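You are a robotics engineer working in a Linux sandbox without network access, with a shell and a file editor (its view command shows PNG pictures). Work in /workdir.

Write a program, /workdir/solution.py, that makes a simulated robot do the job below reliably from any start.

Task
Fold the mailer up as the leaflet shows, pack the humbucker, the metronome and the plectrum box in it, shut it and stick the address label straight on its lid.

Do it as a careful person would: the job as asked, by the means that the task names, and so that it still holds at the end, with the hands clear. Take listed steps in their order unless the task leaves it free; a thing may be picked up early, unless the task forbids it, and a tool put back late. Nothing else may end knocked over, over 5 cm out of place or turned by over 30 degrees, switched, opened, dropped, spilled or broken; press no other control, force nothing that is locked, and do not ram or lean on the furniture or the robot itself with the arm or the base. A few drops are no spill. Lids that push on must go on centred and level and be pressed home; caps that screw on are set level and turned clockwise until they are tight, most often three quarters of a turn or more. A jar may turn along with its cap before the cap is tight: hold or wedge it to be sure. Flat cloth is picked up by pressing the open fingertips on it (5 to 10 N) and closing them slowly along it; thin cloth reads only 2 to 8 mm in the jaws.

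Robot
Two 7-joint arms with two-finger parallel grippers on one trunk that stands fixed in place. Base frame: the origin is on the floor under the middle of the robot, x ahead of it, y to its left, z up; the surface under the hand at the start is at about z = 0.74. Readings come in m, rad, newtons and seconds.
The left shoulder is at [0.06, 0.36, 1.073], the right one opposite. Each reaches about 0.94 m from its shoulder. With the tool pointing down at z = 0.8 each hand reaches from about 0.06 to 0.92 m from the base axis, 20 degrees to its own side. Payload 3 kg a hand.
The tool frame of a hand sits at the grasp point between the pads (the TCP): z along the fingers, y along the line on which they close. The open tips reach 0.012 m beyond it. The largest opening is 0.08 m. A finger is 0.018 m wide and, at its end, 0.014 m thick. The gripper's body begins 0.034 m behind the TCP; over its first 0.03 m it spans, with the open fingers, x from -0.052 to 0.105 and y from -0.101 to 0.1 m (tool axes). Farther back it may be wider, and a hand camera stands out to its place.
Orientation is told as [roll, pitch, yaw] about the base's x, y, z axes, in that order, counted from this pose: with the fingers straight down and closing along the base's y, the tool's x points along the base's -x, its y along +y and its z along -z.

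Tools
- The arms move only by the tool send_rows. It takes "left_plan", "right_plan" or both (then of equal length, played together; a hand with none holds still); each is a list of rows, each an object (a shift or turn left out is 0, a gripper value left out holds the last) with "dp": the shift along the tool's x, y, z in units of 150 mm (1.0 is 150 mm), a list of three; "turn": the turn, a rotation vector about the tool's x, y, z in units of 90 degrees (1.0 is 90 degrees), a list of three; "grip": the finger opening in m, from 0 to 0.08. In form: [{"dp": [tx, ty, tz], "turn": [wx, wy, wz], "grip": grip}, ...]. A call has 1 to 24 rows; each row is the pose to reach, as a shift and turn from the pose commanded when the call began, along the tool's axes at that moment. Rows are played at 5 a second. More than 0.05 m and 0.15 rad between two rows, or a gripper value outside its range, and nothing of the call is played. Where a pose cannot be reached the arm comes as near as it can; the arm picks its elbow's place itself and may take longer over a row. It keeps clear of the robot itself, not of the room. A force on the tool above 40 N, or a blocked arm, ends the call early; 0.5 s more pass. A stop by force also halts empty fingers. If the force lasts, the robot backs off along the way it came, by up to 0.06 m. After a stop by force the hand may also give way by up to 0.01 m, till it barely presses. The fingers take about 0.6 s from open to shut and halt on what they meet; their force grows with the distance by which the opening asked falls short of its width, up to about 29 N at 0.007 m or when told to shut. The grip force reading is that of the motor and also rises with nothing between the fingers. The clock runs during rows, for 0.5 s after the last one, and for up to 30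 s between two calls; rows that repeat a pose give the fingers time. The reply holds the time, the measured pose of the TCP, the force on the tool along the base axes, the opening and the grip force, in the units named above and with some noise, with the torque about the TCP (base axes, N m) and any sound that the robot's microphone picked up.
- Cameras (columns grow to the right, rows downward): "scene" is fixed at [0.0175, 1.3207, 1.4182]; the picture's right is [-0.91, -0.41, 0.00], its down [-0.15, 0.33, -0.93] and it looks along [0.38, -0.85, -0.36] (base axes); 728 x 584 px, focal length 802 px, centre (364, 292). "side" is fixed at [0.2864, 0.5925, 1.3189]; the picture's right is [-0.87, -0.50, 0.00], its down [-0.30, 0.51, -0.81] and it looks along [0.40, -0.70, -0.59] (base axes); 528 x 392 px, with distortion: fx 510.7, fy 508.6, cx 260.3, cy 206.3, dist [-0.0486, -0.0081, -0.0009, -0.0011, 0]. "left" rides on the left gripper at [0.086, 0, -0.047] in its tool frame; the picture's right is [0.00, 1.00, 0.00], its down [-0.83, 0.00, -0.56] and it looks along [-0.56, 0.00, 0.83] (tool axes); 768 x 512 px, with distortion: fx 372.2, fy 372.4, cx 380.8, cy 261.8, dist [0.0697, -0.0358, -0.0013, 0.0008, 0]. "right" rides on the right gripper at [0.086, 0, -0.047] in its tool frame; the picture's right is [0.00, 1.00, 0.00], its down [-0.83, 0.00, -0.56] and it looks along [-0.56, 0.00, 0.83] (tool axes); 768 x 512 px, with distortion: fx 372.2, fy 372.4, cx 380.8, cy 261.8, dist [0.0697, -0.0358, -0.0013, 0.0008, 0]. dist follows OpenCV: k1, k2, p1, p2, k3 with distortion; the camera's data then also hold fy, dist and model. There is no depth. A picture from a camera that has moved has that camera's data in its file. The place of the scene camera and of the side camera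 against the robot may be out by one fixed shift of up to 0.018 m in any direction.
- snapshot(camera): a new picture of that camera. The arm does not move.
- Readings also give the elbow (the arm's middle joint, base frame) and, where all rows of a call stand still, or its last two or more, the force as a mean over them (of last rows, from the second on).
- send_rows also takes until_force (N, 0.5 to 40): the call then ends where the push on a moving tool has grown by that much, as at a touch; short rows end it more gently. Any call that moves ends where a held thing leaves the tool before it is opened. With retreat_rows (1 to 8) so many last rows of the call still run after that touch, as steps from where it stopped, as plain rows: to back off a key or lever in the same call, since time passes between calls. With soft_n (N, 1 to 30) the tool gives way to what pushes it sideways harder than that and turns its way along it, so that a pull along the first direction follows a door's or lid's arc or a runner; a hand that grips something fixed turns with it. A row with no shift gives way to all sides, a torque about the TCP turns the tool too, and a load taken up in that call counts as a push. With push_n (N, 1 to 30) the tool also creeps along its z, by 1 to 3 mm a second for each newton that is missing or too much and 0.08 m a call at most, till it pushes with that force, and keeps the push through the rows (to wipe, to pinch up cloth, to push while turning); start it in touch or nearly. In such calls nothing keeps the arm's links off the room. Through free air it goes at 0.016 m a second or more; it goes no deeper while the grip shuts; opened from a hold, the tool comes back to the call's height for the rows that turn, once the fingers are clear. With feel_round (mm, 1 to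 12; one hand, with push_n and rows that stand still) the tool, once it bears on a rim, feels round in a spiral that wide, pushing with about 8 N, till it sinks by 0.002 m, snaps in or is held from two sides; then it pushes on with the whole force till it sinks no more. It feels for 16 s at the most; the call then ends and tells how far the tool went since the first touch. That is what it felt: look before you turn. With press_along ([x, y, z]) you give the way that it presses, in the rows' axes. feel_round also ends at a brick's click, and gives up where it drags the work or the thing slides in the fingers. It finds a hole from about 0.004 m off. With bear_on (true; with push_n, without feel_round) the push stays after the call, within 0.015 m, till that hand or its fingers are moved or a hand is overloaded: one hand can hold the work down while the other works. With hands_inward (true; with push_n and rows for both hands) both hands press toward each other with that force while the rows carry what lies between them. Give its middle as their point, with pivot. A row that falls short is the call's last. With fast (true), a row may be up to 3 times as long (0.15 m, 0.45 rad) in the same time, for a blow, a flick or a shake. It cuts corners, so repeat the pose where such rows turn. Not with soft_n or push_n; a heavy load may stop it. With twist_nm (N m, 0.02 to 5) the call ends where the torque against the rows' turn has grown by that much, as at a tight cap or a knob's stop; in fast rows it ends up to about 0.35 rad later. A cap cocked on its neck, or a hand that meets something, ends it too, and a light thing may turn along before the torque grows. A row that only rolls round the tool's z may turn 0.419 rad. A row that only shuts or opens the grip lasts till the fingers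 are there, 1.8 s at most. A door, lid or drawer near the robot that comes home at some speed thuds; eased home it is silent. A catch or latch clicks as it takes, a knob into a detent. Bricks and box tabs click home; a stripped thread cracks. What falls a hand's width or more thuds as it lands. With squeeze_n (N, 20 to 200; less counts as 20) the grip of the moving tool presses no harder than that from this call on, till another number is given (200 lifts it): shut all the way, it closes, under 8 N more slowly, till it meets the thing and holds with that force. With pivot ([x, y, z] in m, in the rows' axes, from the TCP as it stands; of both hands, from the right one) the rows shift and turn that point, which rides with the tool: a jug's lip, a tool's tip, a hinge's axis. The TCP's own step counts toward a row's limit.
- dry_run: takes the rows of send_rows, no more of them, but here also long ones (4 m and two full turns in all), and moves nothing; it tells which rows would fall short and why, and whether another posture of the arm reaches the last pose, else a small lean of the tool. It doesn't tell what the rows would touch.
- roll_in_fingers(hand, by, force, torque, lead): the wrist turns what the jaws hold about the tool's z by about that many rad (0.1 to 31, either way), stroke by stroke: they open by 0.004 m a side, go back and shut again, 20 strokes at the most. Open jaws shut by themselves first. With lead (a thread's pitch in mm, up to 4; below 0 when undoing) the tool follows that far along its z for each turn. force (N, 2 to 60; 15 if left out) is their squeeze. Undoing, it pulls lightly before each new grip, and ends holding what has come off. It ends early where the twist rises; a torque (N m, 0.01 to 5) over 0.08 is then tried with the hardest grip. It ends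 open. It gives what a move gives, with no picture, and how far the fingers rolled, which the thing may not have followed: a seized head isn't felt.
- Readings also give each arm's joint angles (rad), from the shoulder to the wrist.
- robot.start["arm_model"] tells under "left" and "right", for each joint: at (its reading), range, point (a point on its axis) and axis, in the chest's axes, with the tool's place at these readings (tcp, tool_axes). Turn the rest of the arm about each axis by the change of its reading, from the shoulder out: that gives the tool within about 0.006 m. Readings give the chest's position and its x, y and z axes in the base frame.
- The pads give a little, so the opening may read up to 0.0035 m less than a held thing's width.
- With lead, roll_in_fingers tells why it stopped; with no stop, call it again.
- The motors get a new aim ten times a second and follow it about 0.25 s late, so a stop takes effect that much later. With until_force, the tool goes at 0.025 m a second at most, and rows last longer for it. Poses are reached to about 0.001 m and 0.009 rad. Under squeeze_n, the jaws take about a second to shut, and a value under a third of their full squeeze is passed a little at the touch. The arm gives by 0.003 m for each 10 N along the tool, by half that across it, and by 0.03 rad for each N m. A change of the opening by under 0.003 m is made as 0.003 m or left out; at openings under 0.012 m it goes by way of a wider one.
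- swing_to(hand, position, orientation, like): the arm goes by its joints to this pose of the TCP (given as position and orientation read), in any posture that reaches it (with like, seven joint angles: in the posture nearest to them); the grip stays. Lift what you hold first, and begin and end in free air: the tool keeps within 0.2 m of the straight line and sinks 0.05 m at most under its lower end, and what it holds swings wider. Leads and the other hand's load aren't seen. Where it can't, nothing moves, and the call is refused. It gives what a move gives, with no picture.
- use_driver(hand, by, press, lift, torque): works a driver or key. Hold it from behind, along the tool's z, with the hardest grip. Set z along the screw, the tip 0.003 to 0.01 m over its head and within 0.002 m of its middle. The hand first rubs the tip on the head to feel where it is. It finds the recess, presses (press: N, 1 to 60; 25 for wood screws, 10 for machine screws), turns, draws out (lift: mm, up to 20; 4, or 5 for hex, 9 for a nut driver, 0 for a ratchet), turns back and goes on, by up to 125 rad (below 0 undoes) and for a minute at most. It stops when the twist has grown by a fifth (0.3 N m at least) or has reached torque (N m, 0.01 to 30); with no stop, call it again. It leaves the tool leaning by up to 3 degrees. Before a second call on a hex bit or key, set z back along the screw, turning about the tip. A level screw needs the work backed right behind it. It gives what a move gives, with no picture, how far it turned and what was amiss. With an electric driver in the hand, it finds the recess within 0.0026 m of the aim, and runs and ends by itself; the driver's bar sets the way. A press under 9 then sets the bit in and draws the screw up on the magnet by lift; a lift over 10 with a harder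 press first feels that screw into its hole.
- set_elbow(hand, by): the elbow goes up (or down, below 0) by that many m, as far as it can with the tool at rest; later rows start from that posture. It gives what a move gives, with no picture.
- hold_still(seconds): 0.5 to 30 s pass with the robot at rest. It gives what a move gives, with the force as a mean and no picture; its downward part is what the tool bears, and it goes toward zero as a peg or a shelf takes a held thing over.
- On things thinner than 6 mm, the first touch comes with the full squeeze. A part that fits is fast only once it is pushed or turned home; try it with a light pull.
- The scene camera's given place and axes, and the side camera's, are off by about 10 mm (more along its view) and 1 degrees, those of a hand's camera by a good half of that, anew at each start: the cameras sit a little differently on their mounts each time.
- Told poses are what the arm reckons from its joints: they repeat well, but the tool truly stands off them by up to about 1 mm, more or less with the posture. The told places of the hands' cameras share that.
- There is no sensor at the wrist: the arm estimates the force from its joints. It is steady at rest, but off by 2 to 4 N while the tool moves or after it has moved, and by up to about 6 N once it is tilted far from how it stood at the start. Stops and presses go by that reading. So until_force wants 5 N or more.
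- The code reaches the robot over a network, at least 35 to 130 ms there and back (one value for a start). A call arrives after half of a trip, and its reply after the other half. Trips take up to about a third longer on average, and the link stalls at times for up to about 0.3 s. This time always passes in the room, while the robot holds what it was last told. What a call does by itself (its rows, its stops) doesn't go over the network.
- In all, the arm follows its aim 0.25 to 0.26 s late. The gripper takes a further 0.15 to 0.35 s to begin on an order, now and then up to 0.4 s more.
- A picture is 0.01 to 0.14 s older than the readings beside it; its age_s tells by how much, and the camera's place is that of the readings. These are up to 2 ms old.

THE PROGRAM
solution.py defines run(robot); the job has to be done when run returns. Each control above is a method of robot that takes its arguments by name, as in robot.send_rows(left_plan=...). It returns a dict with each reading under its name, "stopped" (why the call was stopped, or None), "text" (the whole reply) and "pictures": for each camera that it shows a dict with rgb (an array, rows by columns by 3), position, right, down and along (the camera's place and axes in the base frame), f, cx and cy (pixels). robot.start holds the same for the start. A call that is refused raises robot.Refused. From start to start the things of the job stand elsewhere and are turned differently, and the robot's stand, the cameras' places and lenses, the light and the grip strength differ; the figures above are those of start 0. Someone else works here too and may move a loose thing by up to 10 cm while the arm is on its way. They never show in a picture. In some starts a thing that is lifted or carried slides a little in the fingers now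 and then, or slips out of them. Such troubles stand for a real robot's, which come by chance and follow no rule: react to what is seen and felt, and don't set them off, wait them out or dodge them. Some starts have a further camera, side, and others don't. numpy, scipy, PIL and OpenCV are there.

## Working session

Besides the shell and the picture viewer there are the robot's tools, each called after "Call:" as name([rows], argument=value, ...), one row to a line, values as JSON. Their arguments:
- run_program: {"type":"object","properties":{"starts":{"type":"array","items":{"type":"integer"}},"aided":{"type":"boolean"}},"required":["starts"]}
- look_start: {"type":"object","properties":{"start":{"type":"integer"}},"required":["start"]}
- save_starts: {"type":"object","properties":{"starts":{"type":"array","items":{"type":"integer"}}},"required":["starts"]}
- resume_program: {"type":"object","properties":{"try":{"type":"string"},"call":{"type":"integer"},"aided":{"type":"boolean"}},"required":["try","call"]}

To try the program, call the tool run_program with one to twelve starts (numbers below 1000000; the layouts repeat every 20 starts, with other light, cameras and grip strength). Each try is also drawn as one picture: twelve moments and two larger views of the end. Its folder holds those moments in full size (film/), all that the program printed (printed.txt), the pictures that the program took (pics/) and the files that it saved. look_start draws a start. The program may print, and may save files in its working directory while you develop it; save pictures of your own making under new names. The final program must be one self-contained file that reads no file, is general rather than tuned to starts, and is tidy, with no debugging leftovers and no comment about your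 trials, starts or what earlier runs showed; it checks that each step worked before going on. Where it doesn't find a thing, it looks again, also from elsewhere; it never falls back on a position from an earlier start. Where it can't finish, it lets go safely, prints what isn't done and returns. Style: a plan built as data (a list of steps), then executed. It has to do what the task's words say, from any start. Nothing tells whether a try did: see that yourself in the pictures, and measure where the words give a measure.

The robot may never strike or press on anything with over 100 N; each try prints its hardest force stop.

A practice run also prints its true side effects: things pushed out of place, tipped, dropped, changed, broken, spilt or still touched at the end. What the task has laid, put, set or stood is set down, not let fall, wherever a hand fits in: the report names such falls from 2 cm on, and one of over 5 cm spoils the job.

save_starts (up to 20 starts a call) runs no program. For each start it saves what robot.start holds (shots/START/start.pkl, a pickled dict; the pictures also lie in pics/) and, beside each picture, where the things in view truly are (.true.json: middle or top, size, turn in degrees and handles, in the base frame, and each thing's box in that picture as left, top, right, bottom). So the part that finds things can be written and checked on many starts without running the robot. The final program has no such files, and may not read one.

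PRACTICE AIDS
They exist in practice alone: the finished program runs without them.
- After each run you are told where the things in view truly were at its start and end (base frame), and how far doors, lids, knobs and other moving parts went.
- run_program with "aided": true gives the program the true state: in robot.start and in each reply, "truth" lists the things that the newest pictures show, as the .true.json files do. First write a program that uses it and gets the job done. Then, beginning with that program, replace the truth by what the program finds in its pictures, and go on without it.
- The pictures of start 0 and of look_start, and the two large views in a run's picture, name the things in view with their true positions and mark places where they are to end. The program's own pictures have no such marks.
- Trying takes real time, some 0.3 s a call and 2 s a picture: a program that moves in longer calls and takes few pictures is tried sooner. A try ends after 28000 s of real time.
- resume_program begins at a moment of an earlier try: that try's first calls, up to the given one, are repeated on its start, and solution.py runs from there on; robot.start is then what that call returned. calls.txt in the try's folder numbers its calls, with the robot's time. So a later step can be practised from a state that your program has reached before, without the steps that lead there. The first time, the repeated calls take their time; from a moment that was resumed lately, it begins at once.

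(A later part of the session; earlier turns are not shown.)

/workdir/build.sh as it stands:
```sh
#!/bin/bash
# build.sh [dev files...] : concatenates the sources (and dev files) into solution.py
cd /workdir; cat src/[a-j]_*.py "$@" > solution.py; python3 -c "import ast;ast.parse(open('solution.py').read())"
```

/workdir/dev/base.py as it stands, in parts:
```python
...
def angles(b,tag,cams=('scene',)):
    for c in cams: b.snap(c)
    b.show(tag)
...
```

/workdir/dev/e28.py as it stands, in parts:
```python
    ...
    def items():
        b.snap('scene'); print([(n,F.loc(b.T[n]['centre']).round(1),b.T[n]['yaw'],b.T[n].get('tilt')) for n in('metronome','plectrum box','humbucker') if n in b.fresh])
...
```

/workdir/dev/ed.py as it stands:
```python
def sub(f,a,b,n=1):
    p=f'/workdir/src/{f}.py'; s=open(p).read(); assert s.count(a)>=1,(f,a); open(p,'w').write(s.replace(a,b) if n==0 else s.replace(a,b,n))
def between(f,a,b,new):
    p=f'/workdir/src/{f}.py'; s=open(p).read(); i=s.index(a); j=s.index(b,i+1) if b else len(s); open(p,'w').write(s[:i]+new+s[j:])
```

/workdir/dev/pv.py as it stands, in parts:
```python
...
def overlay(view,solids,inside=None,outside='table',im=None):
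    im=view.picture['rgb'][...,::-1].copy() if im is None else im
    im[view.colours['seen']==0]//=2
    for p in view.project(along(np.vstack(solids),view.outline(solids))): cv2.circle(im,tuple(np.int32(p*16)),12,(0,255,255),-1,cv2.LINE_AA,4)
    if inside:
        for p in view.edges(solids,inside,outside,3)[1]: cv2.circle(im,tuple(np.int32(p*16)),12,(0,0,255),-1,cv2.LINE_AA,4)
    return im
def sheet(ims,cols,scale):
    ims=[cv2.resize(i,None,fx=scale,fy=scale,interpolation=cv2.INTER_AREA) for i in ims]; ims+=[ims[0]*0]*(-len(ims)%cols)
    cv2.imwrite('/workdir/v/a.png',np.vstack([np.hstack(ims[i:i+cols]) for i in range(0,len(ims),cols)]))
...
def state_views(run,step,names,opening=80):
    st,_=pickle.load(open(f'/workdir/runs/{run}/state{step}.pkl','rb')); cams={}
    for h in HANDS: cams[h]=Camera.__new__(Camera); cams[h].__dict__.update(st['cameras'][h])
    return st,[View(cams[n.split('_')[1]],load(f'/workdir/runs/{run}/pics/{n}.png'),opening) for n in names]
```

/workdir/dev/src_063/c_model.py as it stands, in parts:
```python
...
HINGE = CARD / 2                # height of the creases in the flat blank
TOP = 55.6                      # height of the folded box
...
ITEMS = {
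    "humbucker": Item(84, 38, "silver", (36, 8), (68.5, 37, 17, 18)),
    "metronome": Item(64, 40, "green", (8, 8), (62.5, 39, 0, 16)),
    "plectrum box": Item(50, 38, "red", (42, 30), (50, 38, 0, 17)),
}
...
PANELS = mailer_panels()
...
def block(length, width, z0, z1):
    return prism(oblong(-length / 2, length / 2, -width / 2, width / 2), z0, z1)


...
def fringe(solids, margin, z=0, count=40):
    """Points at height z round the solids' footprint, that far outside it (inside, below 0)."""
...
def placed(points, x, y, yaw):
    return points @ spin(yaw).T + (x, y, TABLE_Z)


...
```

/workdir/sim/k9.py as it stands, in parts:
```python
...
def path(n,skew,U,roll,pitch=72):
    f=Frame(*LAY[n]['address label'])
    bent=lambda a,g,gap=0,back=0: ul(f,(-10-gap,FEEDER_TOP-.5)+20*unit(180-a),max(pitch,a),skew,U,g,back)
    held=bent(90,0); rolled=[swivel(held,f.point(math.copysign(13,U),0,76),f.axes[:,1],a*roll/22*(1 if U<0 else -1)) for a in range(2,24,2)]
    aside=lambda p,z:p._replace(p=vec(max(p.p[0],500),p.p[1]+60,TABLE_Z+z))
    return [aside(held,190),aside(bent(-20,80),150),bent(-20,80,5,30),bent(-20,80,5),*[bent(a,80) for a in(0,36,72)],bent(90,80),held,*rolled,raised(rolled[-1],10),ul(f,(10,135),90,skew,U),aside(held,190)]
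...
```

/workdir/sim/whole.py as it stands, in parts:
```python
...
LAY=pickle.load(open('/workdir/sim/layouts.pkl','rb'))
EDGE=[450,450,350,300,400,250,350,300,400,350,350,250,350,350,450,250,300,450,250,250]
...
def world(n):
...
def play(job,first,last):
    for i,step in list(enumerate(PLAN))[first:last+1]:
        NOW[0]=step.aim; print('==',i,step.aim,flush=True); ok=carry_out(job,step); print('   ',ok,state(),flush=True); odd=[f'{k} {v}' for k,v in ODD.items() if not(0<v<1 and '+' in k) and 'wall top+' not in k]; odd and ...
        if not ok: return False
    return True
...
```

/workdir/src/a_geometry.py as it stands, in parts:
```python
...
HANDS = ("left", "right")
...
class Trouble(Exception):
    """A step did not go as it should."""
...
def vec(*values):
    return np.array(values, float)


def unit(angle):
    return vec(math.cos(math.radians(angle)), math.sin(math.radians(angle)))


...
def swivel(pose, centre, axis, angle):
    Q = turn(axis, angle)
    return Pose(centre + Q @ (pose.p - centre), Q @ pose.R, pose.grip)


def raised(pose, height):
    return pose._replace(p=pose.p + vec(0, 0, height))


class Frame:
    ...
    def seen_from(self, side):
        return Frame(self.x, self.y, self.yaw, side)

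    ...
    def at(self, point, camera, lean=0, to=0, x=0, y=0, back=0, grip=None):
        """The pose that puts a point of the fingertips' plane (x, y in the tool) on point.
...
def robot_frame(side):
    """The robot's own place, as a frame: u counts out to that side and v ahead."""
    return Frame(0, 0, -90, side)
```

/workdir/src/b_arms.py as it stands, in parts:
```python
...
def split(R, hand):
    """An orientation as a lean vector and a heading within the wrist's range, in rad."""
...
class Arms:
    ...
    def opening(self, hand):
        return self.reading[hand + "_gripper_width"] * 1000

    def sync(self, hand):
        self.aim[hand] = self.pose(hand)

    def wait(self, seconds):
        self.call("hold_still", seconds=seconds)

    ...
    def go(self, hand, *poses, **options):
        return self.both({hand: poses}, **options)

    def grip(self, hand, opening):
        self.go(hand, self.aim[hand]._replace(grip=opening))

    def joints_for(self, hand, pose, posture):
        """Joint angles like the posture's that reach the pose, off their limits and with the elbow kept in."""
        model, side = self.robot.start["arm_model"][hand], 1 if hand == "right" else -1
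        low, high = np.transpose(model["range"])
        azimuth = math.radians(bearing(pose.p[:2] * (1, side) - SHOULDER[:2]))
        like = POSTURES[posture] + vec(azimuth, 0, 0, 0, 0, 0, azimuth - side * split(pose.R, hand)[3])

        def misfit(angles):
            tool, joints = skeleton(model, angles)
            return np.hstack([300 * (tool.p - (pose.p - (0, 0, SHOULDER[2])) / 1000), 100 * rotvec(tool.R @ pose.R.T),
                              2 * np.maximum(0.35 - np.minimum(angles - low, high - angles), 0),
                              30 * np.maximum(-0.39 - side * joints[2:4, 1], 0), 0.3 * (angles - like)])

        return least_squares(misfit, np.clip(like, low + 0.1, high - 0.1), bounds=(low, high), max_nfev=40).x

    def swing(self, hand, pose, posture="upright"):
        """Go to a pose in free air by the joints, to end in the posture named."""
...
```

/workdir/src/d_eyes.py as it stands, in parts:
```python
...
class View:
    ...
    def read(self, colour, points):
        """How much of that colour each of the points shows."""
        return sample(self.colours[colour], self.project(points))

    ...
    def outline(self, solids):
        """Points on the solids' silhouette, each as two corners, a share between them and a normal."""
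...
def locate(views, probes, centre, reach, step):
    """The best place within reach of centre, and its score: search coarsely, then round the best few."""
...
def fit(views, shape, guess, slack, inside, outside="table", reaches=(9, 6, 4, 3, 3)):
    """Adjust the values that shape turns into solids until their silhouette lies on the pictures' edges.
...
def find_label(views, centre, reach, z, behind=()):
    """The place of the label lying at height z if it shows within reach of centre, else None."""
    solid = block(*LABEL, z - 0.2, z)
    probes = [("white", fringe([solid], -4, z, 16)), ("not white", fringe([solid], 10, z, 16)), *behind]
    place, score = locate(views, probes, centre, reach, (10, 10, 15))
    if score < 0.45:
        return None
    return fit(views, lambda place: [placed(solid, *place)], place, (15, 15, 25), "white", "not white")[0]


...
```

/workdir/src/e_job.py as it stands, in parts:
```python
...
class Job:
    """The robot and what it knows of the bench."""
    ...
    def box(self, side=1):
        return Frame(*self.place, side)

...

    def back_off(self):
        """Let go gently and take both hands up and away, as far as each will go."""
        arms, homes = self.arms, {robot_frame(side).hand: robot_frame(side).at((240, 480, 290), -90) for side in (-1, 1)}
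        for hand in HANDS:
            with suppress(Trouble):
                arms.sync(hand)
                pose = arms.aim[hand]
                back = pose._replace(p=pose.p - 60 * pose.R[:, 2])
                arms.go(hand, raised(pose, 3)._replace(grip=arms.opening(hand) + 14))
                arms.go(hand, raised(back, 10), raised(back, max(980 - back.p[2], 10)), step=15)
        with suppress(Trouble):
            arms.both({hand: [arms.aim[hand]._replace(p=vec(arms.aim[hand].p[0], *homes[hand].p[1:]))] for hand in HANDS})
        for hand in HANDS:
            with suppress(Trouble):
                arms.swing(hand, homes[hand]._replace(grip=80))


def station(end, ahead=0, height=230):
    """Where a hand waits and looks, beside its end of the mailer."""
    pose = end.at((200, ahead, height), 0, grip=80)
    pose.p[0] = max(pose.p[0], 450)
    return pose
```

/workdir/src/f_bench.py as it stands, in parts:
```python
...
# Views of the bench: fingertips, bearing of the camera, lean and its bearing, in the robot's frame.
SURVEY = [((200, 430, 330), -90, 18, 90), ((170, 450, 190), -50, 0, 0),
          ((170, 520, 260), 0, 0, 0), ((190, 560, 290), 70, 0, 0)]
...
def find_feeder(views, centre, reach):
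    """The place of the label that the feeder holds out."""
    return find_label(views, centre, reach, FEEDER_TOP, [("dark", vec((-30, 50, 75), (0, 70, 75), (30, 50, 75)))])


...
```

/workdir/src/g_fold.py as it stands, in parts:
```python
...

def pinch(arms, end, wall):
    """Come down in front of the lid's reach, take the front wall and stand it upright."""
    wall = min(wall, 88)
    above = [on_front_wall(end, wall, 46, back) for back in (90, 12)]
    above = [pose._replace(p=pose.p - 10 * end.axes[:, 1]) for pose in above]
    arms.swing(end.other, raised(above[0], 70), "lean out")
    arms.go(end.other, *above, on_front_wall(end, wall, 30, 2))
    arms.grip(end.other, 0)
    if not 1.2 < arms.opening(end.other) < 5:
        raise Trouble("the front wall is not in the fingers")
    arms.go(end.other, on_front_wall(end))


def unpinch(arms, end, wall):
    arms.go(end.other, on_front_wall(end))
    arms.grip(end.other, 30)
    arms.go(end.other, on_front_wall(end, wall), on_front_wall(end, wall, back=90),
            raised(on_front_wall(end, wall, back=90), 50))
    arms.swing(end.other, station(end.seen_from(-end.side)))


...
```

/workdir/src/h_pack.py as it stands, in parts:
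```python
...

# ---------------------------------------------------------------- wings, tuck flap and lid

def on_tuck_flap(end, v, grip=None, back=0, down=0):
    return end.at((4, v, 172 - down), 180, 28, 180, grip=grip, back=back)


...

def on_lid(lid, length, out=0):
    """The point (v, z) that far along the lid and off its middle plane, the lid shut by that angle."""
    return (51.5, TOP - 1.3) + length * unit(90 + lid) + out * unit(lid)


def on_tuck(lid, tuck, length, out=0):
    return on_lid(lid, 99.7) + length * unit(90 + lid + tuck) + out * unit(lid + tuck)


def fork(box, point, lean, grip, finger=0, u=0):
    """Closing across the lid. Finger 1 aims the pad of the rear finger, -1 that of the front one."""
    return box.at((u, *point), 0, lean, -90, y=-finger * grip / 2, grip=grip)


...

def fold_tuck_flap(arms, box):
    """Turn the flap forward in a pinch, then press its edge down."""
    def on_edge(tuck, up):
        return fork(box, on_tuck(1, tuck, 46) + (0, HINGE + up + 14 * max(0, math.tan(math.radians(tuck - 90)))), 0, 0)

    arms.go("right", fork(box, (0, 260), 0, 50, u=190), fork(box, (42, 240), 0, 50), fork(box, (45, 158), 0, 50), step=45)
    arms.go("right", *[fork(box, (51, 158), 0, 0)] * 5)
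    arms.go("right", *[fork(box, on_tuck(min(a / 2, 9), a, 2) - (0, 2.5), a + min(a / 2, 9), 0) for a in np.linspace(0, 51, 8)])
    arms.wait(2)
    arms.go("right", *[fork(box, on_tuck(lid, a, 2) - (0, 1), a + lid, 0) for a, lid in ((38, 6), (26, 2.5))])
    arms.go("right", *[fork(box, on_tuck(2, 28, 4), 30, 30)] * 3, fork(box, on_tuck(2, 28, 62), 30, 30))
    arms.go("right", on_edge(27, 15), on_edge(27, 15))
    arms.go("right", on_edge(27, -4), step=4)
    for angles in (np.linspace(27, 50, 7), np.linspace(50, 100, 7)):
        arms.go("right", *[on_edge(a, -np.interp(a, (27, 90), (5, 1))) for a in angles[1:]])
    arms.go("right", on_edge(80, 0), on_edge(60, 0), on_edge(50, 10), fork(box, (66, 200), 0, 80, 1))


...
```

```bash
cd /workdir; python3 - <<'EOF'
exec(open('dev/ed.py').read())
between('g_fold' if False else 'h_pack','def on_tuck_flap','def on_lid','''def with_lid(box, pose, lid):
    """A pose at the upright lid, turned along with it as it shuts by that angle."""
    return swivel(pose, box.point(0, 51.5, TOP - 1.3), box.axes[:, 0], lid)


def on_tuck_flap(end, lid, grip=None, back=0, down=0):
    return with_lid(end, end.at((4, 51.5, 172 - down), 180, 28, 180, grip=grip, back=back), lid)


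def behind_wing(end, angle, gap=0, out=33, height=57):
    stance = (-68, 62, -24)
    normal = vec(*unit(90 - angle), 0)
    x, y, z = end.at((0, 0, 0), *stance).R.T @ end.axes @ (normal * (end.side, 1, 1))
    finger = 9 * abs(x) + 14 * abs(y) + max(18 * z, 0)
    point = vec(*((87, 51.5) + out * unit(-angle)), TOP - HINGE + height)
    return with_lid(end, end.at(point + normal * (HINGE + gap + finger), *stance, grip=0), LID_BACK)


def fold_wing(job, side):
    """One hand holds the lid by its tuck flap and presses the box down; the other folds the wing."""
    arms, end, lid = job.arms, job.box(side), job.angles["lid"]
    low = on_tuck_flap(end, LID_BACK, down=4)
    arms.go(end.hand, station(end), step=45)
    arms.swing(end.other, on_tuck_flap(end, lid, 50, 80), "lean out")
    arms.go(end.other, on_tuck_flap(end, lid))
    arms.pinch(end.other, "the tuck flap")
    arms.go(end.other, on_tuck_flap(end, lid / 2), on_tuck_flap(end, LID_BACK), step=8)
    arms.go(end.other, low, step=2)
    arms.go(end.other, *[low] * 8, push_n=20, bear_on=True, press_along=(-low.R[2]).tolist())
    arms.swing(end.hand, end.at((190, 70, 170), -68, 62, -24, grip=0), "lean out")
    arms.go(end.hand, behind_wing(end, 0, 12, 45, 90), behind_wing(end, 0, 12),
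            *[behind_wing(end, a) for a in np.linspace(7, 152, 16)])
    arms.wait(6)
    arms.go(end.hand, *[behind_wing(end, a) for a in (134, 116, 98, 80)], behind_wing(end, 80, 20),
            behind_wing(end, 80, 50, height=120))
    arms.swing(end.hand, station(end))
    arms.go(end.other, *[on_tuck_flap(end, LID_BACK, 30, down=-12)] * 3)
    arms.sync(end.other)
    arms.go(end.other, on_tuck_flap(end, 2, 40, 10, -12), on_tuck_flap(end, 2, 40, 80))
    arms.swing(end.other, station(end.seen_from(-side)))
    job.angles.update({end.hand + " lid wing": 84, "lid": 4})


''')
sub('h_pack','''wings, tuck flap and lid
''','''wings, tuck flap and lid

LID_BACK = -6                   # pressed down through a lid that leans back, the box cannot rock backwards

''')
sub('h_pack','''def fold_tuck_flap(arms, box):''','''def fold_tuck_flap(arms, box, lid):''')
sub('h_pack','''    arms.go("right", fork(box, (0, 260), 0, 50, u=190), fork(box, (42, 240), 0, 50), fork(box, (45, 158), 0, 50), step=45)
    arms.go("right", *[fork(box, (51, 158), 0, 0)] * 5)
''','''    arms.go("right", fork(box, (0, 260), 0, 50, u=190), *[fork(box, on_tuck(lid, 0, up), lid, 50) for up in (86, 4)], step=45)
    arms.pinch("right", "the tuck flap")
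''')
sub('h_pack','''    fold_tuck_flap(arms, box)
''','''    if job.angles.get("tuck flap", 0) < 40:
        fold_tuck_flap(arms, box, job.angles["lid"])
''')
sub('b_arms','''    def joints_for(''','''    def pinch(self, hand, card):
        self.grip(hand, 0)
        if not 1.2 < self.opening(hand) < 5:
            raise Trouble(card + " is not in the fingers")

    def joints_for(''')
sub('g_fold','''    arms.grip(end.other, 0)
    if not 1.2 < arms.opening(end.other) < 5:
        raise Trouble("the front wall is not in the fingers")
''','''    arms.pinch(end.other, "the front wall")
''')
between('e_job','    def back_off','def station','''    def back_off(self):
        """Let go gently and take both hands up and away, as far as each will go."""
        arms = self.arms
        for hand in HANDS:
            with suppress(Trouble):
                arms.sync(hand)
                pose = arms.aim[hand]
                back = pose._replace(p=pose.p - 60 * pose.R[:, 2])
                arms.go(hand, raised(pose, 3)._replace(grip=arms.opening(hand) + 20))
                arms.go(hand, raised(back, 10), raised(back, max(1000 - back.p[2], 10)), step=15)
        for side in (-1, 1, -1):
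            with suppress(Trouble):
                arms.swing(robot_frame(side).hand, robot_frame(side).at((240, 480, 290), -90, grip=80))


''')
EOF
sed -i 's/def pinch(arms, end, wall)/def take_front_wall(arms, end, wall)/; s/def unpinch(arms, end, wall)/def leave_front_wall(arms, end, wall)/; s/ unpinch(arms/ leave_front_wall(arms/; s/    pinch(arms/    take_front_wall(arms/' src/g_fold.py; grep -n "front_wall(arms" src/g_fold.py
ls runs/063_start1/pics | head -24 | tr '\n' ' '; grep -h "addr" runs/06[0-3]*/printed.txt | sed 's/.*addr/addr/' | sort | uniq
cat > /tmp/t.py <<'EOF'
exec(open('/workdir/dev/pv.py').read()); exec(open('/workdir/src/e_job.py').read()); exec(open('/workdir/src/f_bench.py').read())
names=[os.path.basename(f)[:-4] for f in sorted(glob.glob('/workdir/runs/063_start1/pics/*_right.png'))][1:5]; print(names)
st,V=state_views('063_start1',1,names); p=find_feeder(V,(520,-360,-90),(260,200,90)); print(p)
sheet([overlay(v,[placed(block(80,60,75.8,76),*p)],'white','not white') for v in V],2,.8)
EOF
python3 /tmp/t.py
```

```text
104:def take_front_wall(arms, end, wall):
115:def leave_front_wall(arms, end, wall):
209:    leave_front_wall(arms, end, 80)
215:    take_front_wall(arms, end, 82)
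222:    take_front_wall(arms, job.box(side), job.angles["front wall"])
246:    leave_front_wall(arms, end, 87)
000_left.json 000_left.png 000_right.json 000_right.png 000_scene.json 000_scene.png 000_side.json 000_side.png 003_left.json 003_left.png 004_right.json 004_right.png 008_left.json 008_left.png 009_right.json 009_right.png 012_left.json 012_left.png 013_right.json 013_right.png 017_left.json 017_left.png 018_right.json 018_right.png addr [ 360.9 -434.8 -105.4] true [ 362. -435. -105.]
addr [ 361.  -434.6 -105.3] true [ 362. -435. -105.]
addr [ 361.2 -434.6 -105.4] true [ 362. -435. -105.]
addr [ 422.2 -271.8  -90.8] true [ 423. -272.  -91.]
addr [ 493.7 -453.2  -57.2] true [ 493. -454.  -56.]
addr [ 493.9 -453.1  -57.2] true [ 493. -454.  -56.]
addr [ 585.6 -297.4 -105.9] true [ 588. -298. -106.]
addr [ 585.7 -297.3 -105.6] true [ 588. -298. -106.]
addr [ 629.1 -320.7  -89.9] true [ 631. -321.  -90.]
addr [ 646.9 -330.2 -108.8] true [ 647. -330. -109.]
addr [ 657.7 -298.3 -108.6] true [ 647. -330. -109.]
addr [ 657.8 -298.6 -109. ] true [ 647. -330. -109.]
address label', [0.362, -0.435, 0.816], -105.0, None), ('mailer back wall', [0.512, -0.154, 0.741], None, [0.486, -0.159, 0.741]), ('mailer front wall', [0.358, -0.182, 0.741], None, [0.384, -0.177, 0.741]), ('mailer right outer wall', [0.457, -0.291, 0.741], None, [0.452, -0.265, 0.741]), ('mailer right back ear', [0.531, -0.27, 0.741], None, [0.529, -0.248, 0.741]), ('mailer left outer wall', [0.413, -0.045, 0.741], None, [0.418, -0.071, 0.741]), ('mailer left back ear', [0.49, -0.039, 0.741], None, [0.496, -0.061, 0.741]), ('mailer lid', [0.587, -0.141, 0.741], None, [0.538, -0.15, 0.741]), ('mailer right front ear', [0.38, -0.297, 0.741], None, [0.374, -0.275, 0.741]), ('mailer right wall top', [0.462, -0.321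, 0.741], None, [0.461, -0.317, 0.741]), ('mailer left front ear', [0.339, -0.066, 0.741], None, [0.341, -0.088, 0.741])]
address label', [0.362, -0.435, 0.816], -105.0, None), ('mailer back wall', [0.512, -0.154, 0.741], None, [0.486, -0.159, 0.741]), ('mailer lid', [0.587, -0.141, 0.741], None, [0.538, -0.15, 0.741]), ('mailer right back ear', [0.531, -0.27, 0.741], None, [0.529, -0.248, 0.741]), ('mailer right lid wing', [0.606, -0.245, 0.741], None, [0.601, -0.227, 0.741]), ('mailer left back ear', [0.49, -0.039, 0.741], None, [0.496, -0.061, 0.741]), ('mailer right outer wall', [0.457, -0.291, 0.741], None, [0.452, -0.265, 0.741]), ('mailer left lid wing', [0.569, -0.037, 0.741], None, [0.57, -0.056, 0.741]), ('mailer tuck flap', [0.659, -0.128, 0.741], None, [0.636, -0.132, 0.741]), ('mailer right wall top', [0.462, -0.321, 0.741], None, [0.461, -0.317, 0.741]), ('mailer front wall', [0.358, -0.182, 0.741], None, [0.384, -0.177, 0.741])]
address label', [0.362, -0.435, 0.816], -105.0, None), ('mailer front wall', [0.358, -0.182, 0.741], None, [0.384, -0.177, 0.741]), ('mailer back wall', [0.512, -0.154, 0.741], None, [0.486, -0.159, 0.741]), ('mailer right outer wall', [0.457, -0.291, 0.741], None, [0.452, -0.265, 0.741]), ('mailer right front ear', [0.38, -0.297, 0.741], None, [0.374, -0.275, 0.741]), ('mailer right back ear', [0.531, -0.27, 0.741], None, [0.529, -0.248, 0.741]), ('mailer right wall top', [0.462, -0.321, 0.741], None, [0.461, -0.317, 0.741]), ('power plug', [0.487, 0.351, 0.745], 90.0, None), ('mailer right inner wall', [0.467, -0.349, 0.741], None, [0.463, -0.324, 0.741]), ('mailer left outer wall', [0.413, -0.045, 0.741], None, [0.418, -0.071, 0.741]), ('mailer lid', [0.587, -0.141, 0.741], None, [0.538, -0.15, 0.741])]
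address label', [0.362, -0.435, 0.816], -105.0, None), ('mailer lid', [0.587, -0.141, 0.741], None, [0.538, -0.15, 0.741]), ('mailer back wall', [0.512, -0.154, 0.741], None, [0.486, -0.159, 0.741]), ('mailer right lid wing', [0.606, -0.245, 0.741], None, [0.601, -0.227, 0.741]), ('mailer right back ear', [0.531, -0.27, 0.741], None, [0.529, -0.248, 0.741]), ('mailer tuck flap', [0.659, -0.128, 0.741], None, [0.636, -0.132, 0.741]), ('mailer right outer wall', [0.457, -0.291, 0.741], None, [0.452, -0.265, 0.741]), ('mailer left lid wing', [0.569, -0.037, 0.741], None, [0.57, -0.056, 0.741]), ('leaflet', [0.808, -0.089, 0.873], -86.0, None), ('mailer right wall top', [0.462, -0.321, 0.741], None, [0.461, -0.317, 0.741]), ('mailer left back ear', [0.49, -0.039, 0.741], None, [0.496, -0.061, 0.741])]
address label', [0.493, -0.454, 0.816], -56.0, None), ('mailer right front ear', [0.489, -0.139, 0.741], None, [0.49, -0.117, 0.741]), ('mailer left front ear', [0.523, 0.093, 0.741], None, [0.517, 0.071, 0.741]), ('mailer right wall top', [0.559, -0.188, 0.741], None, [0.56, -0.184, 0.741]), ('mailer right outer wall', [0.564, -0.158, 0.741], None, [0.567, -0.132, 0.741]), ('mailer right inner wall', [0.555, -0.216, 0.741], None, [0.559, -0.191, 0.741]), ('mailer front wall', [0.505, -0.023, 0.741], None, [0.531, -0.027, 0.741]), ('mailer left inner wall', [0.608, 0.147, 0.741], None, [0.604, 0.122, 0.741]), ('mailer left wall top', [0.604, 0.119, 0.741], None, [0.603, 0.115, 0.741]), ('mailer left outer wall', [0.6, 0.089, 0.741], None, [0.596, 0.063, 0.741]), ('mailer right back ear', [0.641, -0.162, 0.741], None, [0.646, -0.14, 0.741])]
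address label', [0.493, -0.454, 0.816], -56.0, None), ('mailer right front ear', [0.489, -0.139, 0.741], None, [0.49, -0.117, 0.741]), ('mailer right inner wall', [0.555, -0.216, 0.741], None, [0.559, -0.191, 0.741]), ('mailer right wall top', [0.559, -0.188, 0.741], None, [0.56, -0.184, 0.741]), ('mailer right outer wall', [0.564, -0.158, 0.741], None, [0.567, -0.132, 0.741]), ('mailer left front ear', [0.523, 0.093, 0.741], None, [0.517, 0.071, 0.741]), ('mailer left inner wall', [0.608, 0.147, 0.741], None, [0.604, 0.122, 0.741]), ('mailer left wall top', [0.604, 0.119, 0.741], None, [0.603, 0.115, 0.741]), ('mailer front wall', [0.505, -0.023, 0.741], None, [0.531, -0.027, 0.741]), ('label feeder', [0.537, -0.424, 0.777], -56.0, None), ('mailer left outer wall', [0.6, 0.089, 0.741], None, [0.596, 0.063, 0.741])]
address label', [0.493, -0.454, 0.816], -56.0, None), ('mailer right front ear', [0.489, -0.139, 0.741], None, [0.49, -0.117, 0.741]), ('mailer right wall top', [0.559, -0.188, 0.741], None, [0.56, -0.184, 0.741]), ('mailer right outer wall', [0.564, -0.158, 0.741], None, [0.567, -0.132, 0.741]), ('mailer right inner wall', [0.555, -0.216, 0.741], None, [0.559, -0.191, 0.741]), ('mailer left front ear', [0.523, 0.093, 0.741], None, [0.517, 0.071, 0.741]), ('mailer left inner wall', [0.608, 0.147, 0.741], None, [0.604, 0.122, 0.741]), ('mailer left wall top', [0.604, 0.119, 0.741], None, [0.603, 0.115, 0.741]), ('mailer left outer wall', [0.6, 0.089, 0.741], None, [0.596, 0.063, 0.741]), ('mailer right back ear', [0.641, -0.162, 0.741], None, [0.646, -0.14, 0.741]), ('mailer front wall', [0.505, -0.023, 0.741], None, [0.531, -0.027, 0.741])]
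address label', [0.493, -0.454, 0.816], -56.0, None), ('mailer right wall top', [0.559, -0.188, 0.741], None, [0.56, -0.184, 0.741]), ('mailer right inner wall', [0.555, -0.216, 0.741], None, [0.559, -0.191, 0.741]), ('mailer right outer wall', [0.564, -0.158, 0.741], None, [0.567, -0.132, 0.741]), ('mailer left inner wall', [0.608, 0.147, 0.741], None, [0.604, 0.122, 0.741]), ('mailer left wall top', [0.604, 0.119, 0.741], None, [0.603, 0.115, 0.741]), ('mailer right back ear', [0.641, -0.162, 0.741], None, [0.646, -0.14, 0.741]), ('mailer right front ear', [0.489, -0.139, 0.741], None, [0.49, -0.117, 0.741]), ('mailer left front ear', [0.523, 0.093, 0.741], None, [0.517, 0.071, 0.741]), ('mailer left outer wall', [0.6, 0.089, 0.741], None, [0.596, 0.063, 0.741]), ('mailer right lid wing', [0.72, -0.162, 0.741], None, [0.72, -0.143, 0.741])]
address label', [0.543, -0.342, 0.816], -123.0, None), ('mailer left inner wall', [0.454, 0.176, 0.741], None, [0.443, 0.153, 0.741]), ('mailer left wall top', [0.442, 0.15, 0.741], None, [0.44, 0.146, 0.741]), ('mailer right lid wing', [0.469, -0.153, 0.741], None, [0.475, -0.135, 0.741]), ('mailer left outer wall', [0.429, 0.123, 0.741], None, [0.417, 0.099, 0.741]), ('mailer right back ear', [0.393, -0.129, 0.741], None, [0.405, -0.11, 0.741]), ('mailer left front ear', [0.356, 0.149, 0.741], None, [0.345, 0.13, 0.741]), ('mailer left back ear', [0.495, 0.083, 0.741], None, [0.487, 0.061, 0.741]), ('mailer lid', [0.514, -0.057, 0.741], None, [0.469, -0.035, 0.741]), ('mailer right outer wall', [0.321, -0.103, 0.741], None, [0.332, -0.079, 0.741]), ('mailer back wall', [0.445, -0.024, 0.741], None, [0.421, -0.012, 0.741])]
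address label', [0.543, -0.342, 0.816], -123.0, None), ('mailer left inner wall', [0.454, 0.176, 0.741], None, [0.443, 0.153, 0.741]), ('mailer left wall top', [0.442, 0.15, 0.741], None, [0.44, 0.146, 0.741]), ('mailer right lid wing', [0.469, -0.153, 0.741], None, [0.475, -0.135, 0.741]), ('mailer left outer wall', [0.429, 0.123, 0.741], None, [0.417, 0.099, 0.741]), ('mailer right back ear', [0.393, -0.129, 0.741], None, [0.405, -0.11, 0.741]), ('mailer left front ear', [0.356, 0.149, 0.741], None, [0.345, 0.13, 0.741]), ('mailer left back ear', [0.495, 0.083, 0.741], None, [0.487, 0.061, 0.741]), ('mailer right wall top', [0.308, -0.13, 0.741], None, [0.309, -0.126, 0.741]), ('mailer right inner wall', [0.295, -0.156, 0.741], None, [0.306, -0.133, 0.741]), ('mailer right outer wall', [0.321, -0.103, 0.741], None, [0.332, -0.079, 0.741])]
address label', [0.543, -0.342, 0.816], -123.0, None), ('mailer right lid wing', [0.469, -0.153, 0.741], None, [0.475, -0.135, 0.741]), ('mailer left inner wall', [0.454, 0.176, 0.741], None, [0.443, 0.153, 0.741]), ('mailer left wall top', [0.442, 0.15, 0.741], None, [0.44, 0.146, 0.741]), ('mailer left back ear', [0.495, 0.083, 0.741], None, [0.487, 0.061, 0.741]), ('mailer left outer wall', [0.429, 0.123, 0.741], None, [0.417, 0.099, 0.741]), ('mailer tuck flap', [0.58, -0.088, 0.741], None, [0.559, -0.078, 0.741]), ('mailer lid', [0.514, -0.057, 0.741], None, [0.469, -0.035, 0.741]), ('mailer right back ear', [0.393, -0.129, 0.741], None, [0.405, -0.11, 0.741]), ('mailer left lid wing', [0.561, 0.038, 0.741], None, [0.55, 0.022, 0.741]), ('mailer back wall', [0.445, -0.024, 0.741], None, [0.421, -0.012, 0.741])]
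address label', [0.543, -0.342, 0.816], -123.0, None), ('mailer right lid wing', [0.469, -0.153, 0.741], None, [0.475, -0.135, 0.741]), ('mailer left inner wall', [0.454, 0.176, 0.741], None, [0.443, 0.153, 0.741]), ('mailer left wall top', [0.442, 0.15, 0.741], None, [0.44, 0.146, 0.741]), ('mailer left back ear', [0.495, 0.083, 0.741], None, [0.487, 0.061, 0.741]), ('mailer left outer wall', [0.429, 0.123, 0.741], None, [0.417, 0.099, 0.741]), ('mailer tuck flap', [0.58, -0.088, 0.741], None, [0.559, -0.078, 0.741]), ('mailer lid', [0.514, -0.057, 0.741], None, [0.469, -0.035, 0.741]), ('mailer right back ear', [0.393, -0.129, 0.741], None, [0.405, -0.11, 0.741]), ('mailer left lid wing', [0.561, 0.038, 0.741], None, [0.55, 0.022, 0.741]), ('mailer left front ear', [0.356, 0.149, 0.741], None, [0.345, 0.13, 0.741])]
address label', [0.543, -0.342, 0.816], -123.0, None), ('mailer right lid wing', [0.469, -0.153, 0.741], None, [0.475, -0.135, 0.741]), ('mailer tuck flap', [0.58, -0.088, 0.741], None, [0.559, -0.078, 0.741]), ('mailer left inner wall', [0.454, 0.176, 0.741], None, [0.443, 0.153, 0.741]), ('label feeder', [0.587, -0.371, 0.777], -123.0, None), ('leaflet', [0.792, -0.112, 0.873], -90.0, None), ('mailer left wall top', [0.442, 0.15, 0.741], None, [0.44, 0.146, 0.741]), ('mailer left back ear', [0.495, 0.083, 0.741], None, [0.487, 0.061, 0.741]), ('mailer lid', [0.514, -0.057, 0.741], None, [0.469, -0.035, 0.741]), ('mailer left outer wall', [0.429, 0.123, 0.741], None, [0.417, 0.099, 0.741]), ('mailer left lid wing', [0.561, 0.038, 0.741], None, [0.55, 0.022, 0.741])]
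address label', [0.647, -0.33, 0.816], -109.0, None), ('mailer left inner wall', [0.526, 0.166, 0.741], None, [0.525, 0.14, 0.741]), ('mailer right inner wall', [0.516, -0.201, 0.741], None, [0.517, -0.176, 0.741]), ('mailer right wall top', [0.517, -0.172, 0.741], None, [0.517, -0.169, 0.741]), ('mailer right outer wall', [0.518, -0.143, 0.741], None, [0.518, -0.116, 0.741]), ('mailer right back ear', [0.594, -0.137, 0.741], None, [0.597, -0.115, 0.741]), ('mailer left wall top', [0.525, 0.137, 0.741], None, [0.525, 0.134, 0.741]), ('mailer left outer wall', [0.524, 0.107, 0.741], None, [0.523, 0.081, 0.741]), ('mailer left back ear', [0.601, 0.098, 0.741], None, [0.602, 0.075, 0.741]), ('mailer right lid wing', [0.673, -0.128, 0.741], None, [0.671, -0.109, 0.741]), ('mailer right front ear', [0.441, -0.133, 0.741], None, [0.44, -0.11, 0.741])]
address label', [0.647, -0.33, 0.816], -109.0, None), ('mailer left inner wall', [0.526, 0.166, 0.741], None, [0.525, 0.14, 0.741]), ('mailer right wall top', [0.517, -0.172, 0.741], None, [0.517, -0.169, 0.741]), ('mailer left wall top', [0.525, 0.137, 0.741], None, [0.525, 0.134, 0.741]), ('mailer right outer wall', [0.518, -0.143, 0.741], None, [0.518, -0.116, 0.741]), ('mailer right inner wall', [0.516, -0.201, 0.741], None, [0.517, -0.176, 0.741]), ('mailer left outer wall', [0.524, 0.107, 0.741], None, [0.523, 0.081, 0.741]), ('mailer right back ear', [0.594, -0.137, 0.741], None, [0.597, -0.115, 0.741]), ('mailer right front ear', [0.441, -0.133, 0.741], None, [0.44, -0.11, 0.741]), ('mailer left front ear', [0.447, 0.102, 0.741], None, [0.445, 0.079, 0.741]), ('mailer left back ear', [0.601, 0.098, 0.741], None, [0.602, 0.075, 0.741])]
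address label', [0.647, -0.33, 0.816], -109.0, None), ('mailer right front ear', [0.441, -0.133, 0.741], None, [0.44, -0.11, 0.741]), ('mailer left front ear', [0.447, 0.102, 0.741], None, [0.445, 0.079, 0.741]), ('mailer right wall top', [0.517, -0.172, 0.741], None, [0.517, -0.169, 0.741]), ('mailer right outer wall', [0.518, -0.143, 0.741], None, [0.518, -0.116, 0.741]), ('mailer right inner wall', [0.516, -0.201, 0.741], None, [0.517, -0.176, 0.741]), ('mailer left inner wall', [0.526, 0.166, 0.741], None, [0.525, 0.14, 0.741]), ('mailer left wall top', [0.525, 0.137, 0.741], None, [0.525, 0.134, 0.741]), ('mailer left outer wall', [0.524, 0.107, 0.741], None, [0.523, 0.081, 0.741]), ('mailer right back ear', [0.594, -0.137, 0.741], None, [0.597, -0.115, 0.741]), ('mailer front wall', [0.443, -0.016, 0.741], None, [0.469, -0.016, 0.741])]
address label', [0.647, -0.33, 0.816], -109.0, None), ('mailer right front ear', [0.441, -0.133, 0.741], None, [0.44, -0.11, 0.741]), ('mailer right inner wall', [0.516, -0.201, 0.741], None, [0.517, -0.176, 0.741]), ('mailer right wall top', [0.517, -0.172, 0.741], None, [0.517, -0.169, 0.741]), ('mailer left inner wall', [0.526, 0.166, 0.741], None, [0.525, 0.14, 0.741]), ('mailer left front ear', [0.447, 0.102, 0.741], None, [0.445, 0.079, 0.741]), ('mailer right outer wall', [0.518, -0.143, 0.741], None, [0.518, -0.116, 0.741]), ('mailer left wall top', [0.525, 0.137, 0.741], None, [0.525, 0.134, 0.741]), ('mailer left outer wall', [0.524, 0.107, 0.741], None, [0.523, 0.081, 0.741]), ('mailer right back ear', [0.594, -0.137, 0.741], None, [0.597, -0.115, 0.741]), ('mailer front wall', [0.443, -0.016, 0.741], None, [0.469, -0.016, 0.741])]
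['004_right', '009_right', '013_right', '018_right']
[ 646.86 -330.06 -108.91]
```

View /workdir/v/a.png

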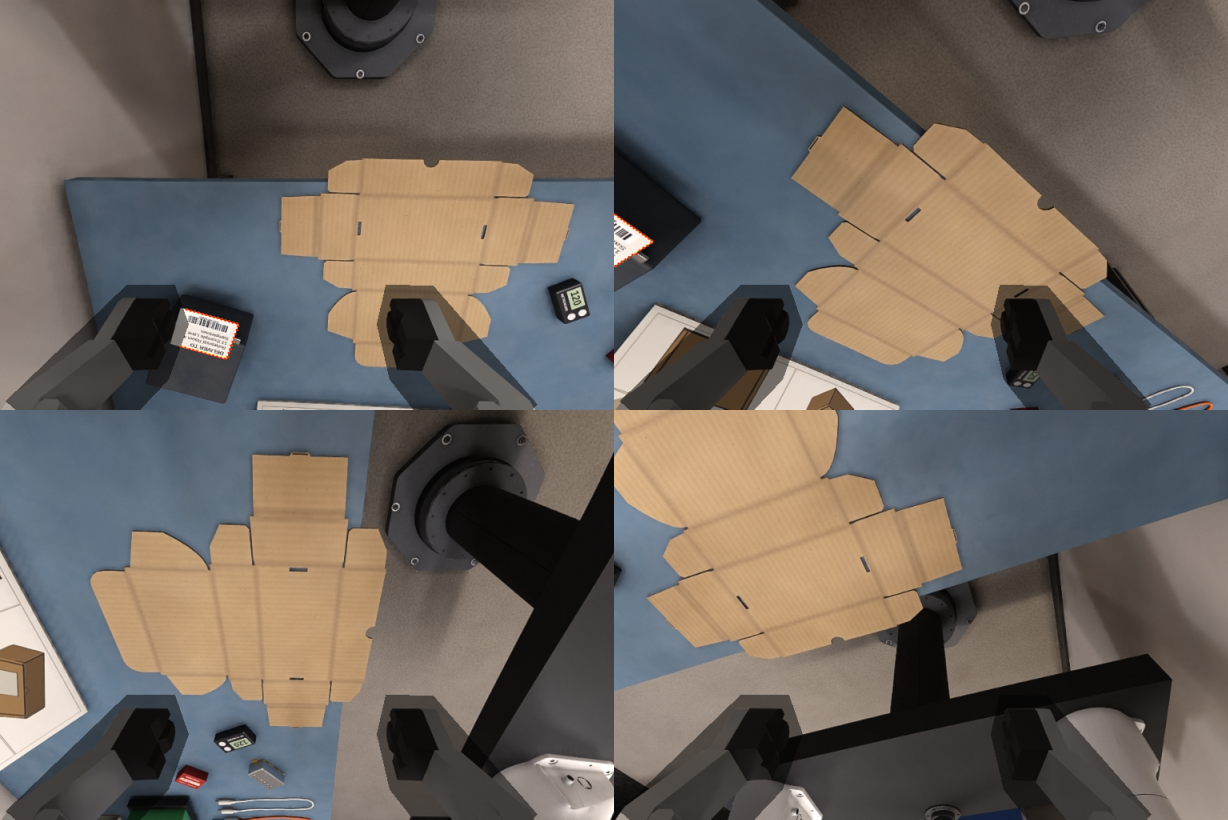

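```bash
cd /workdir; diff <(sed -n '/^def locate/,/^def fit(/p;/^def find_label/,/^def find_edge/p' dev/src_063/d_eyes.py) <(sed -n '/^def locate/,/^def fit(/p;/^def find_label/,/^def find_edge/p' src/d_eyes.py); grep -n "find_feeder" -A2 dev/src_063/f_bench.py | cut -c1-200; for r in 060 061 062 063; do grep -m1 -o "addr \[[^]]*\]" runs/${r}_start1/printed.txt; done; cat > /tmp/t.py <<'EOF'
exec(open('/workdir/dev/pv.py').read()); exec(open('/workdir/src/e_job.py').read()); exec(open('/workdir/src/f_bench.py').read())
for run in sorted(glob.glob('/workdir/runs/06[0-3]_start*')):
    run=os.path.basename(run)
    if not os.path.exists(f'/workdir/runs/{run}/state1.pkl'): continue
    names=[os.path.basename(f)[:-4] for f in sorted(glob.glob(f'/workdir/runs/{run}/pics/*_right.png'))][1:5]
    st,V=state_views(run,1,names); solid=block(80,60,75.8,76)
    probes = [("white", fringe([solid], -4, 76, 16)), ("not white", fringe([solid], 10, 76, 16)), ("dark", vec((-30, 50, 75), (0, 70, 75), (30, 50, 75)))]
    p,s=locate(V,probes,(520,-360,-90),(260,200,90),(10,10,15)); q,sh=fit(V, lambda place: [placed(solid, *place)], p, (15, 15, 25), "white", "not white")
    print(run,st['label'],p,round(s,2),q,round(sh,2),[len(v.outline([placed(solid,*q)])) for v in V])
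EOF
python3 /tmp/t.py
```

```text
47:        job.label = find_feeder(views[1::2], (520, -360, -90), (260, 200, 90))
48-        if share > 0.5 and job.label is not None and all(place is not None for place in job.items.values()):
49-            break
--
74:def find_feeder(views, centre, reach):
75-    """The place of the label that the feeder holds out."""
76-    return find_label(views, centre, reach, FEEDER_TOP, [("dark", vec((-30, 50, 75), (0, 70, 75), (30, 50, 75)))])
addr [ 646.9 -330.2 -108.8]
addr [ 657.8 -298.6 -109. ]
addr [ 657.7 -298.3 -108.6]
061_start1 [ 646.95 -330.2  -108.84] [ 652.4 -320.  -105. ] 0.61 [ 647.03 -330.21 -108.76] 0.98 [35, 22, 0, 0]
061_start13 [ 585.58 -297.41 -105.94] [ 588.4 -296.  -105. ] 0.98 [ 585.58 -297.41 -105.94] 0.81 [51, 66, 15, 66]
061_start5 [ 360.94 -434.76 -105.36] [ 362.4 -432.4 -105. ] 0.99 [ 360.94 -434.76 -105.36] 0.98 [70, 0, 0, 48]
061_start8 [ 493.68 -453.19  -57.17] [ 494.  -450.   -56.4] 0.98 [ 493.68 -453.19  -57.17] 0.99 [56, 0, 0, 37]
062_start1 [ 657.81 -298.55 -109.02] [ 651.6 -320.  -105. ] 0.63 [ 646.94 -330.25 -109.02] 0.98 [34, 22, 0, 0]
062_start13 [ 585.72 -297.33 -105.62] [ 587.6 -298.4 -111. ] 0.95 [ 585.72 -297.33 -105.62] 0.78 [51, 64, 14, 67]
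062_start5 [ 361.23 -434.61 -105.39] [ 360.  -432.4 -105. ] 0.99 [ 361.23 -434.61 -105.39] 0.98 [70, 0, 0, 47]
062_start8 [ 493.93 -453.12  -57.19] [ 492.4 -451.6  -56.4] 0.98 [ 493.93 -453.12  -57.19] 0.99 [56, 0, 0, 37]
063_start1 [ 657.67 -298.26 -108.62] [ 648.4 -317.6 -107.4] 0.59 [ 646.86 -330.06 -108.91] 1.0 [35, 24, 0, 0]
063_start16 [ 422.25 -271.79  -90.8 ] [ 424. -270.  -90.] 0.99 [ 422.25 -271.79  -90.8 ] 0.98 [61, 81, 48, 59]
063_start5 [ 361.   -434.58 -105.33] [ 360.  -432.4 -105. ] 0.99 [ 361.   -434.58 -105.33] 0.98 [70, 0, 0, 47]
063_start9 [ 629.15 -320.66  -89.94] [ 628.4 -324.   -96.6] 0.7 [ 629.15 -320.69  -89.96] 0.94 [38, 37, 0, 28]
```

```bash
cd /workdir; python3 - <<'EOF'
exec(open('dev/ed.py').read())
sub('f_bench','''SURVEY = [((200, 430, 330), -90, 18, 90), ((170, 450, 190), -50, 0, 0),''','''SURVEY = [((200, 430, 330), -90, 18, 90), ((230, 560, 300), -160, 0, 0), ((170, 450, 190), -50, 0, 0),''')
sub('d_eyes','''    if score < 0.45:
        return None
    return fit(views, lambda place: [placed(solid, *place)], place, (15, 15, 25), "white", "not white")[0]
''','''    place, share = fit(views, lambda place: [placed(solid, *place)], place, (15, 15, 25), "white", "not white")
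    return place if score > 0.45 and share > 0.55 else None
''')
EOF
./build.sh src/x_dev.py; cat > sim/t16.py <<'EOF'
"""wings, lid in the replica from a packed box"""
import sys; exec(open('/workdir/sim/whole.py').read().split("if __name__")[0])
n=int(sys.argv[1]); LAY[n]=dict(LAY[n],mailer=(max(510,EDGE[n]+70),60,-90),**{k:(800,300+60*i,0) for i,k in enumerate(ITEMS)})
R=lsim.Robot; rest={k:90 for k in PANELS}; rest.update({'lid':7,'tuck flap':0,'left lid wing':0,'right lid wing':0,'floor':0})
class Closed(R):
    def __init__(s,*a,**k): R.__init__(s,*a,rest=rest,**k)
lsim.Robot=Closed; world(n); lsim.Robot=R
job=Job(r); job.place=vec(*LAY[n]['mailer']); job.label=vec(*LAY[n]['address label']); job.angles={k:v for k,v in rest.items() if v}; job.edge=EDGE[n]
for side in(-1,1): job.arms.swing(job.box(side).hand,station(job.box(side)))
play(job,11,13)
EOF
timeout 500 python3 sim/t16.py 15
```

```text
== 11 fold the lid's left wing
    True t=33 [486.4  58.8 -89.7] fw90 bw91 l7 lfe90 lbe90 low90 lwt90 liw90 llw82 rfe90 rbe90 row90 rwt90 riw90 | [800. 300.   0.] [800. 360.  -0.] [800. 420.   0.]
    !! watch right:body+tuck flap 14.7
== 12 fold the lid's right wing
    True t=60 [468.3  59.7 -89.6] fw90 bw91 l7 lfe90 lbe90 low90 lwt90 liw90 llw82 rfe90 rbe90 row90 rwt90 riw90 rlw82 | [800. 300.   0.] [800. 360.  -0.] [800. 420.   0.]
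    !! watch left:body+tuck flap 12.3
== 13 shut the lid
    False t=219 [474.6  56.1 -87.4] fw90 bw91 l54 tf24 lfe90 lbe90 low90 lwt90 liw90 llw88 rfe90 rbe90 row90 rwt90 riw90 rlw88 | [800. 300.   0.] [800. 360.   0.] [800. 420.  -0.]
    !! watch right:body+tuck flap 3.2; watch elbow y -0.494
```

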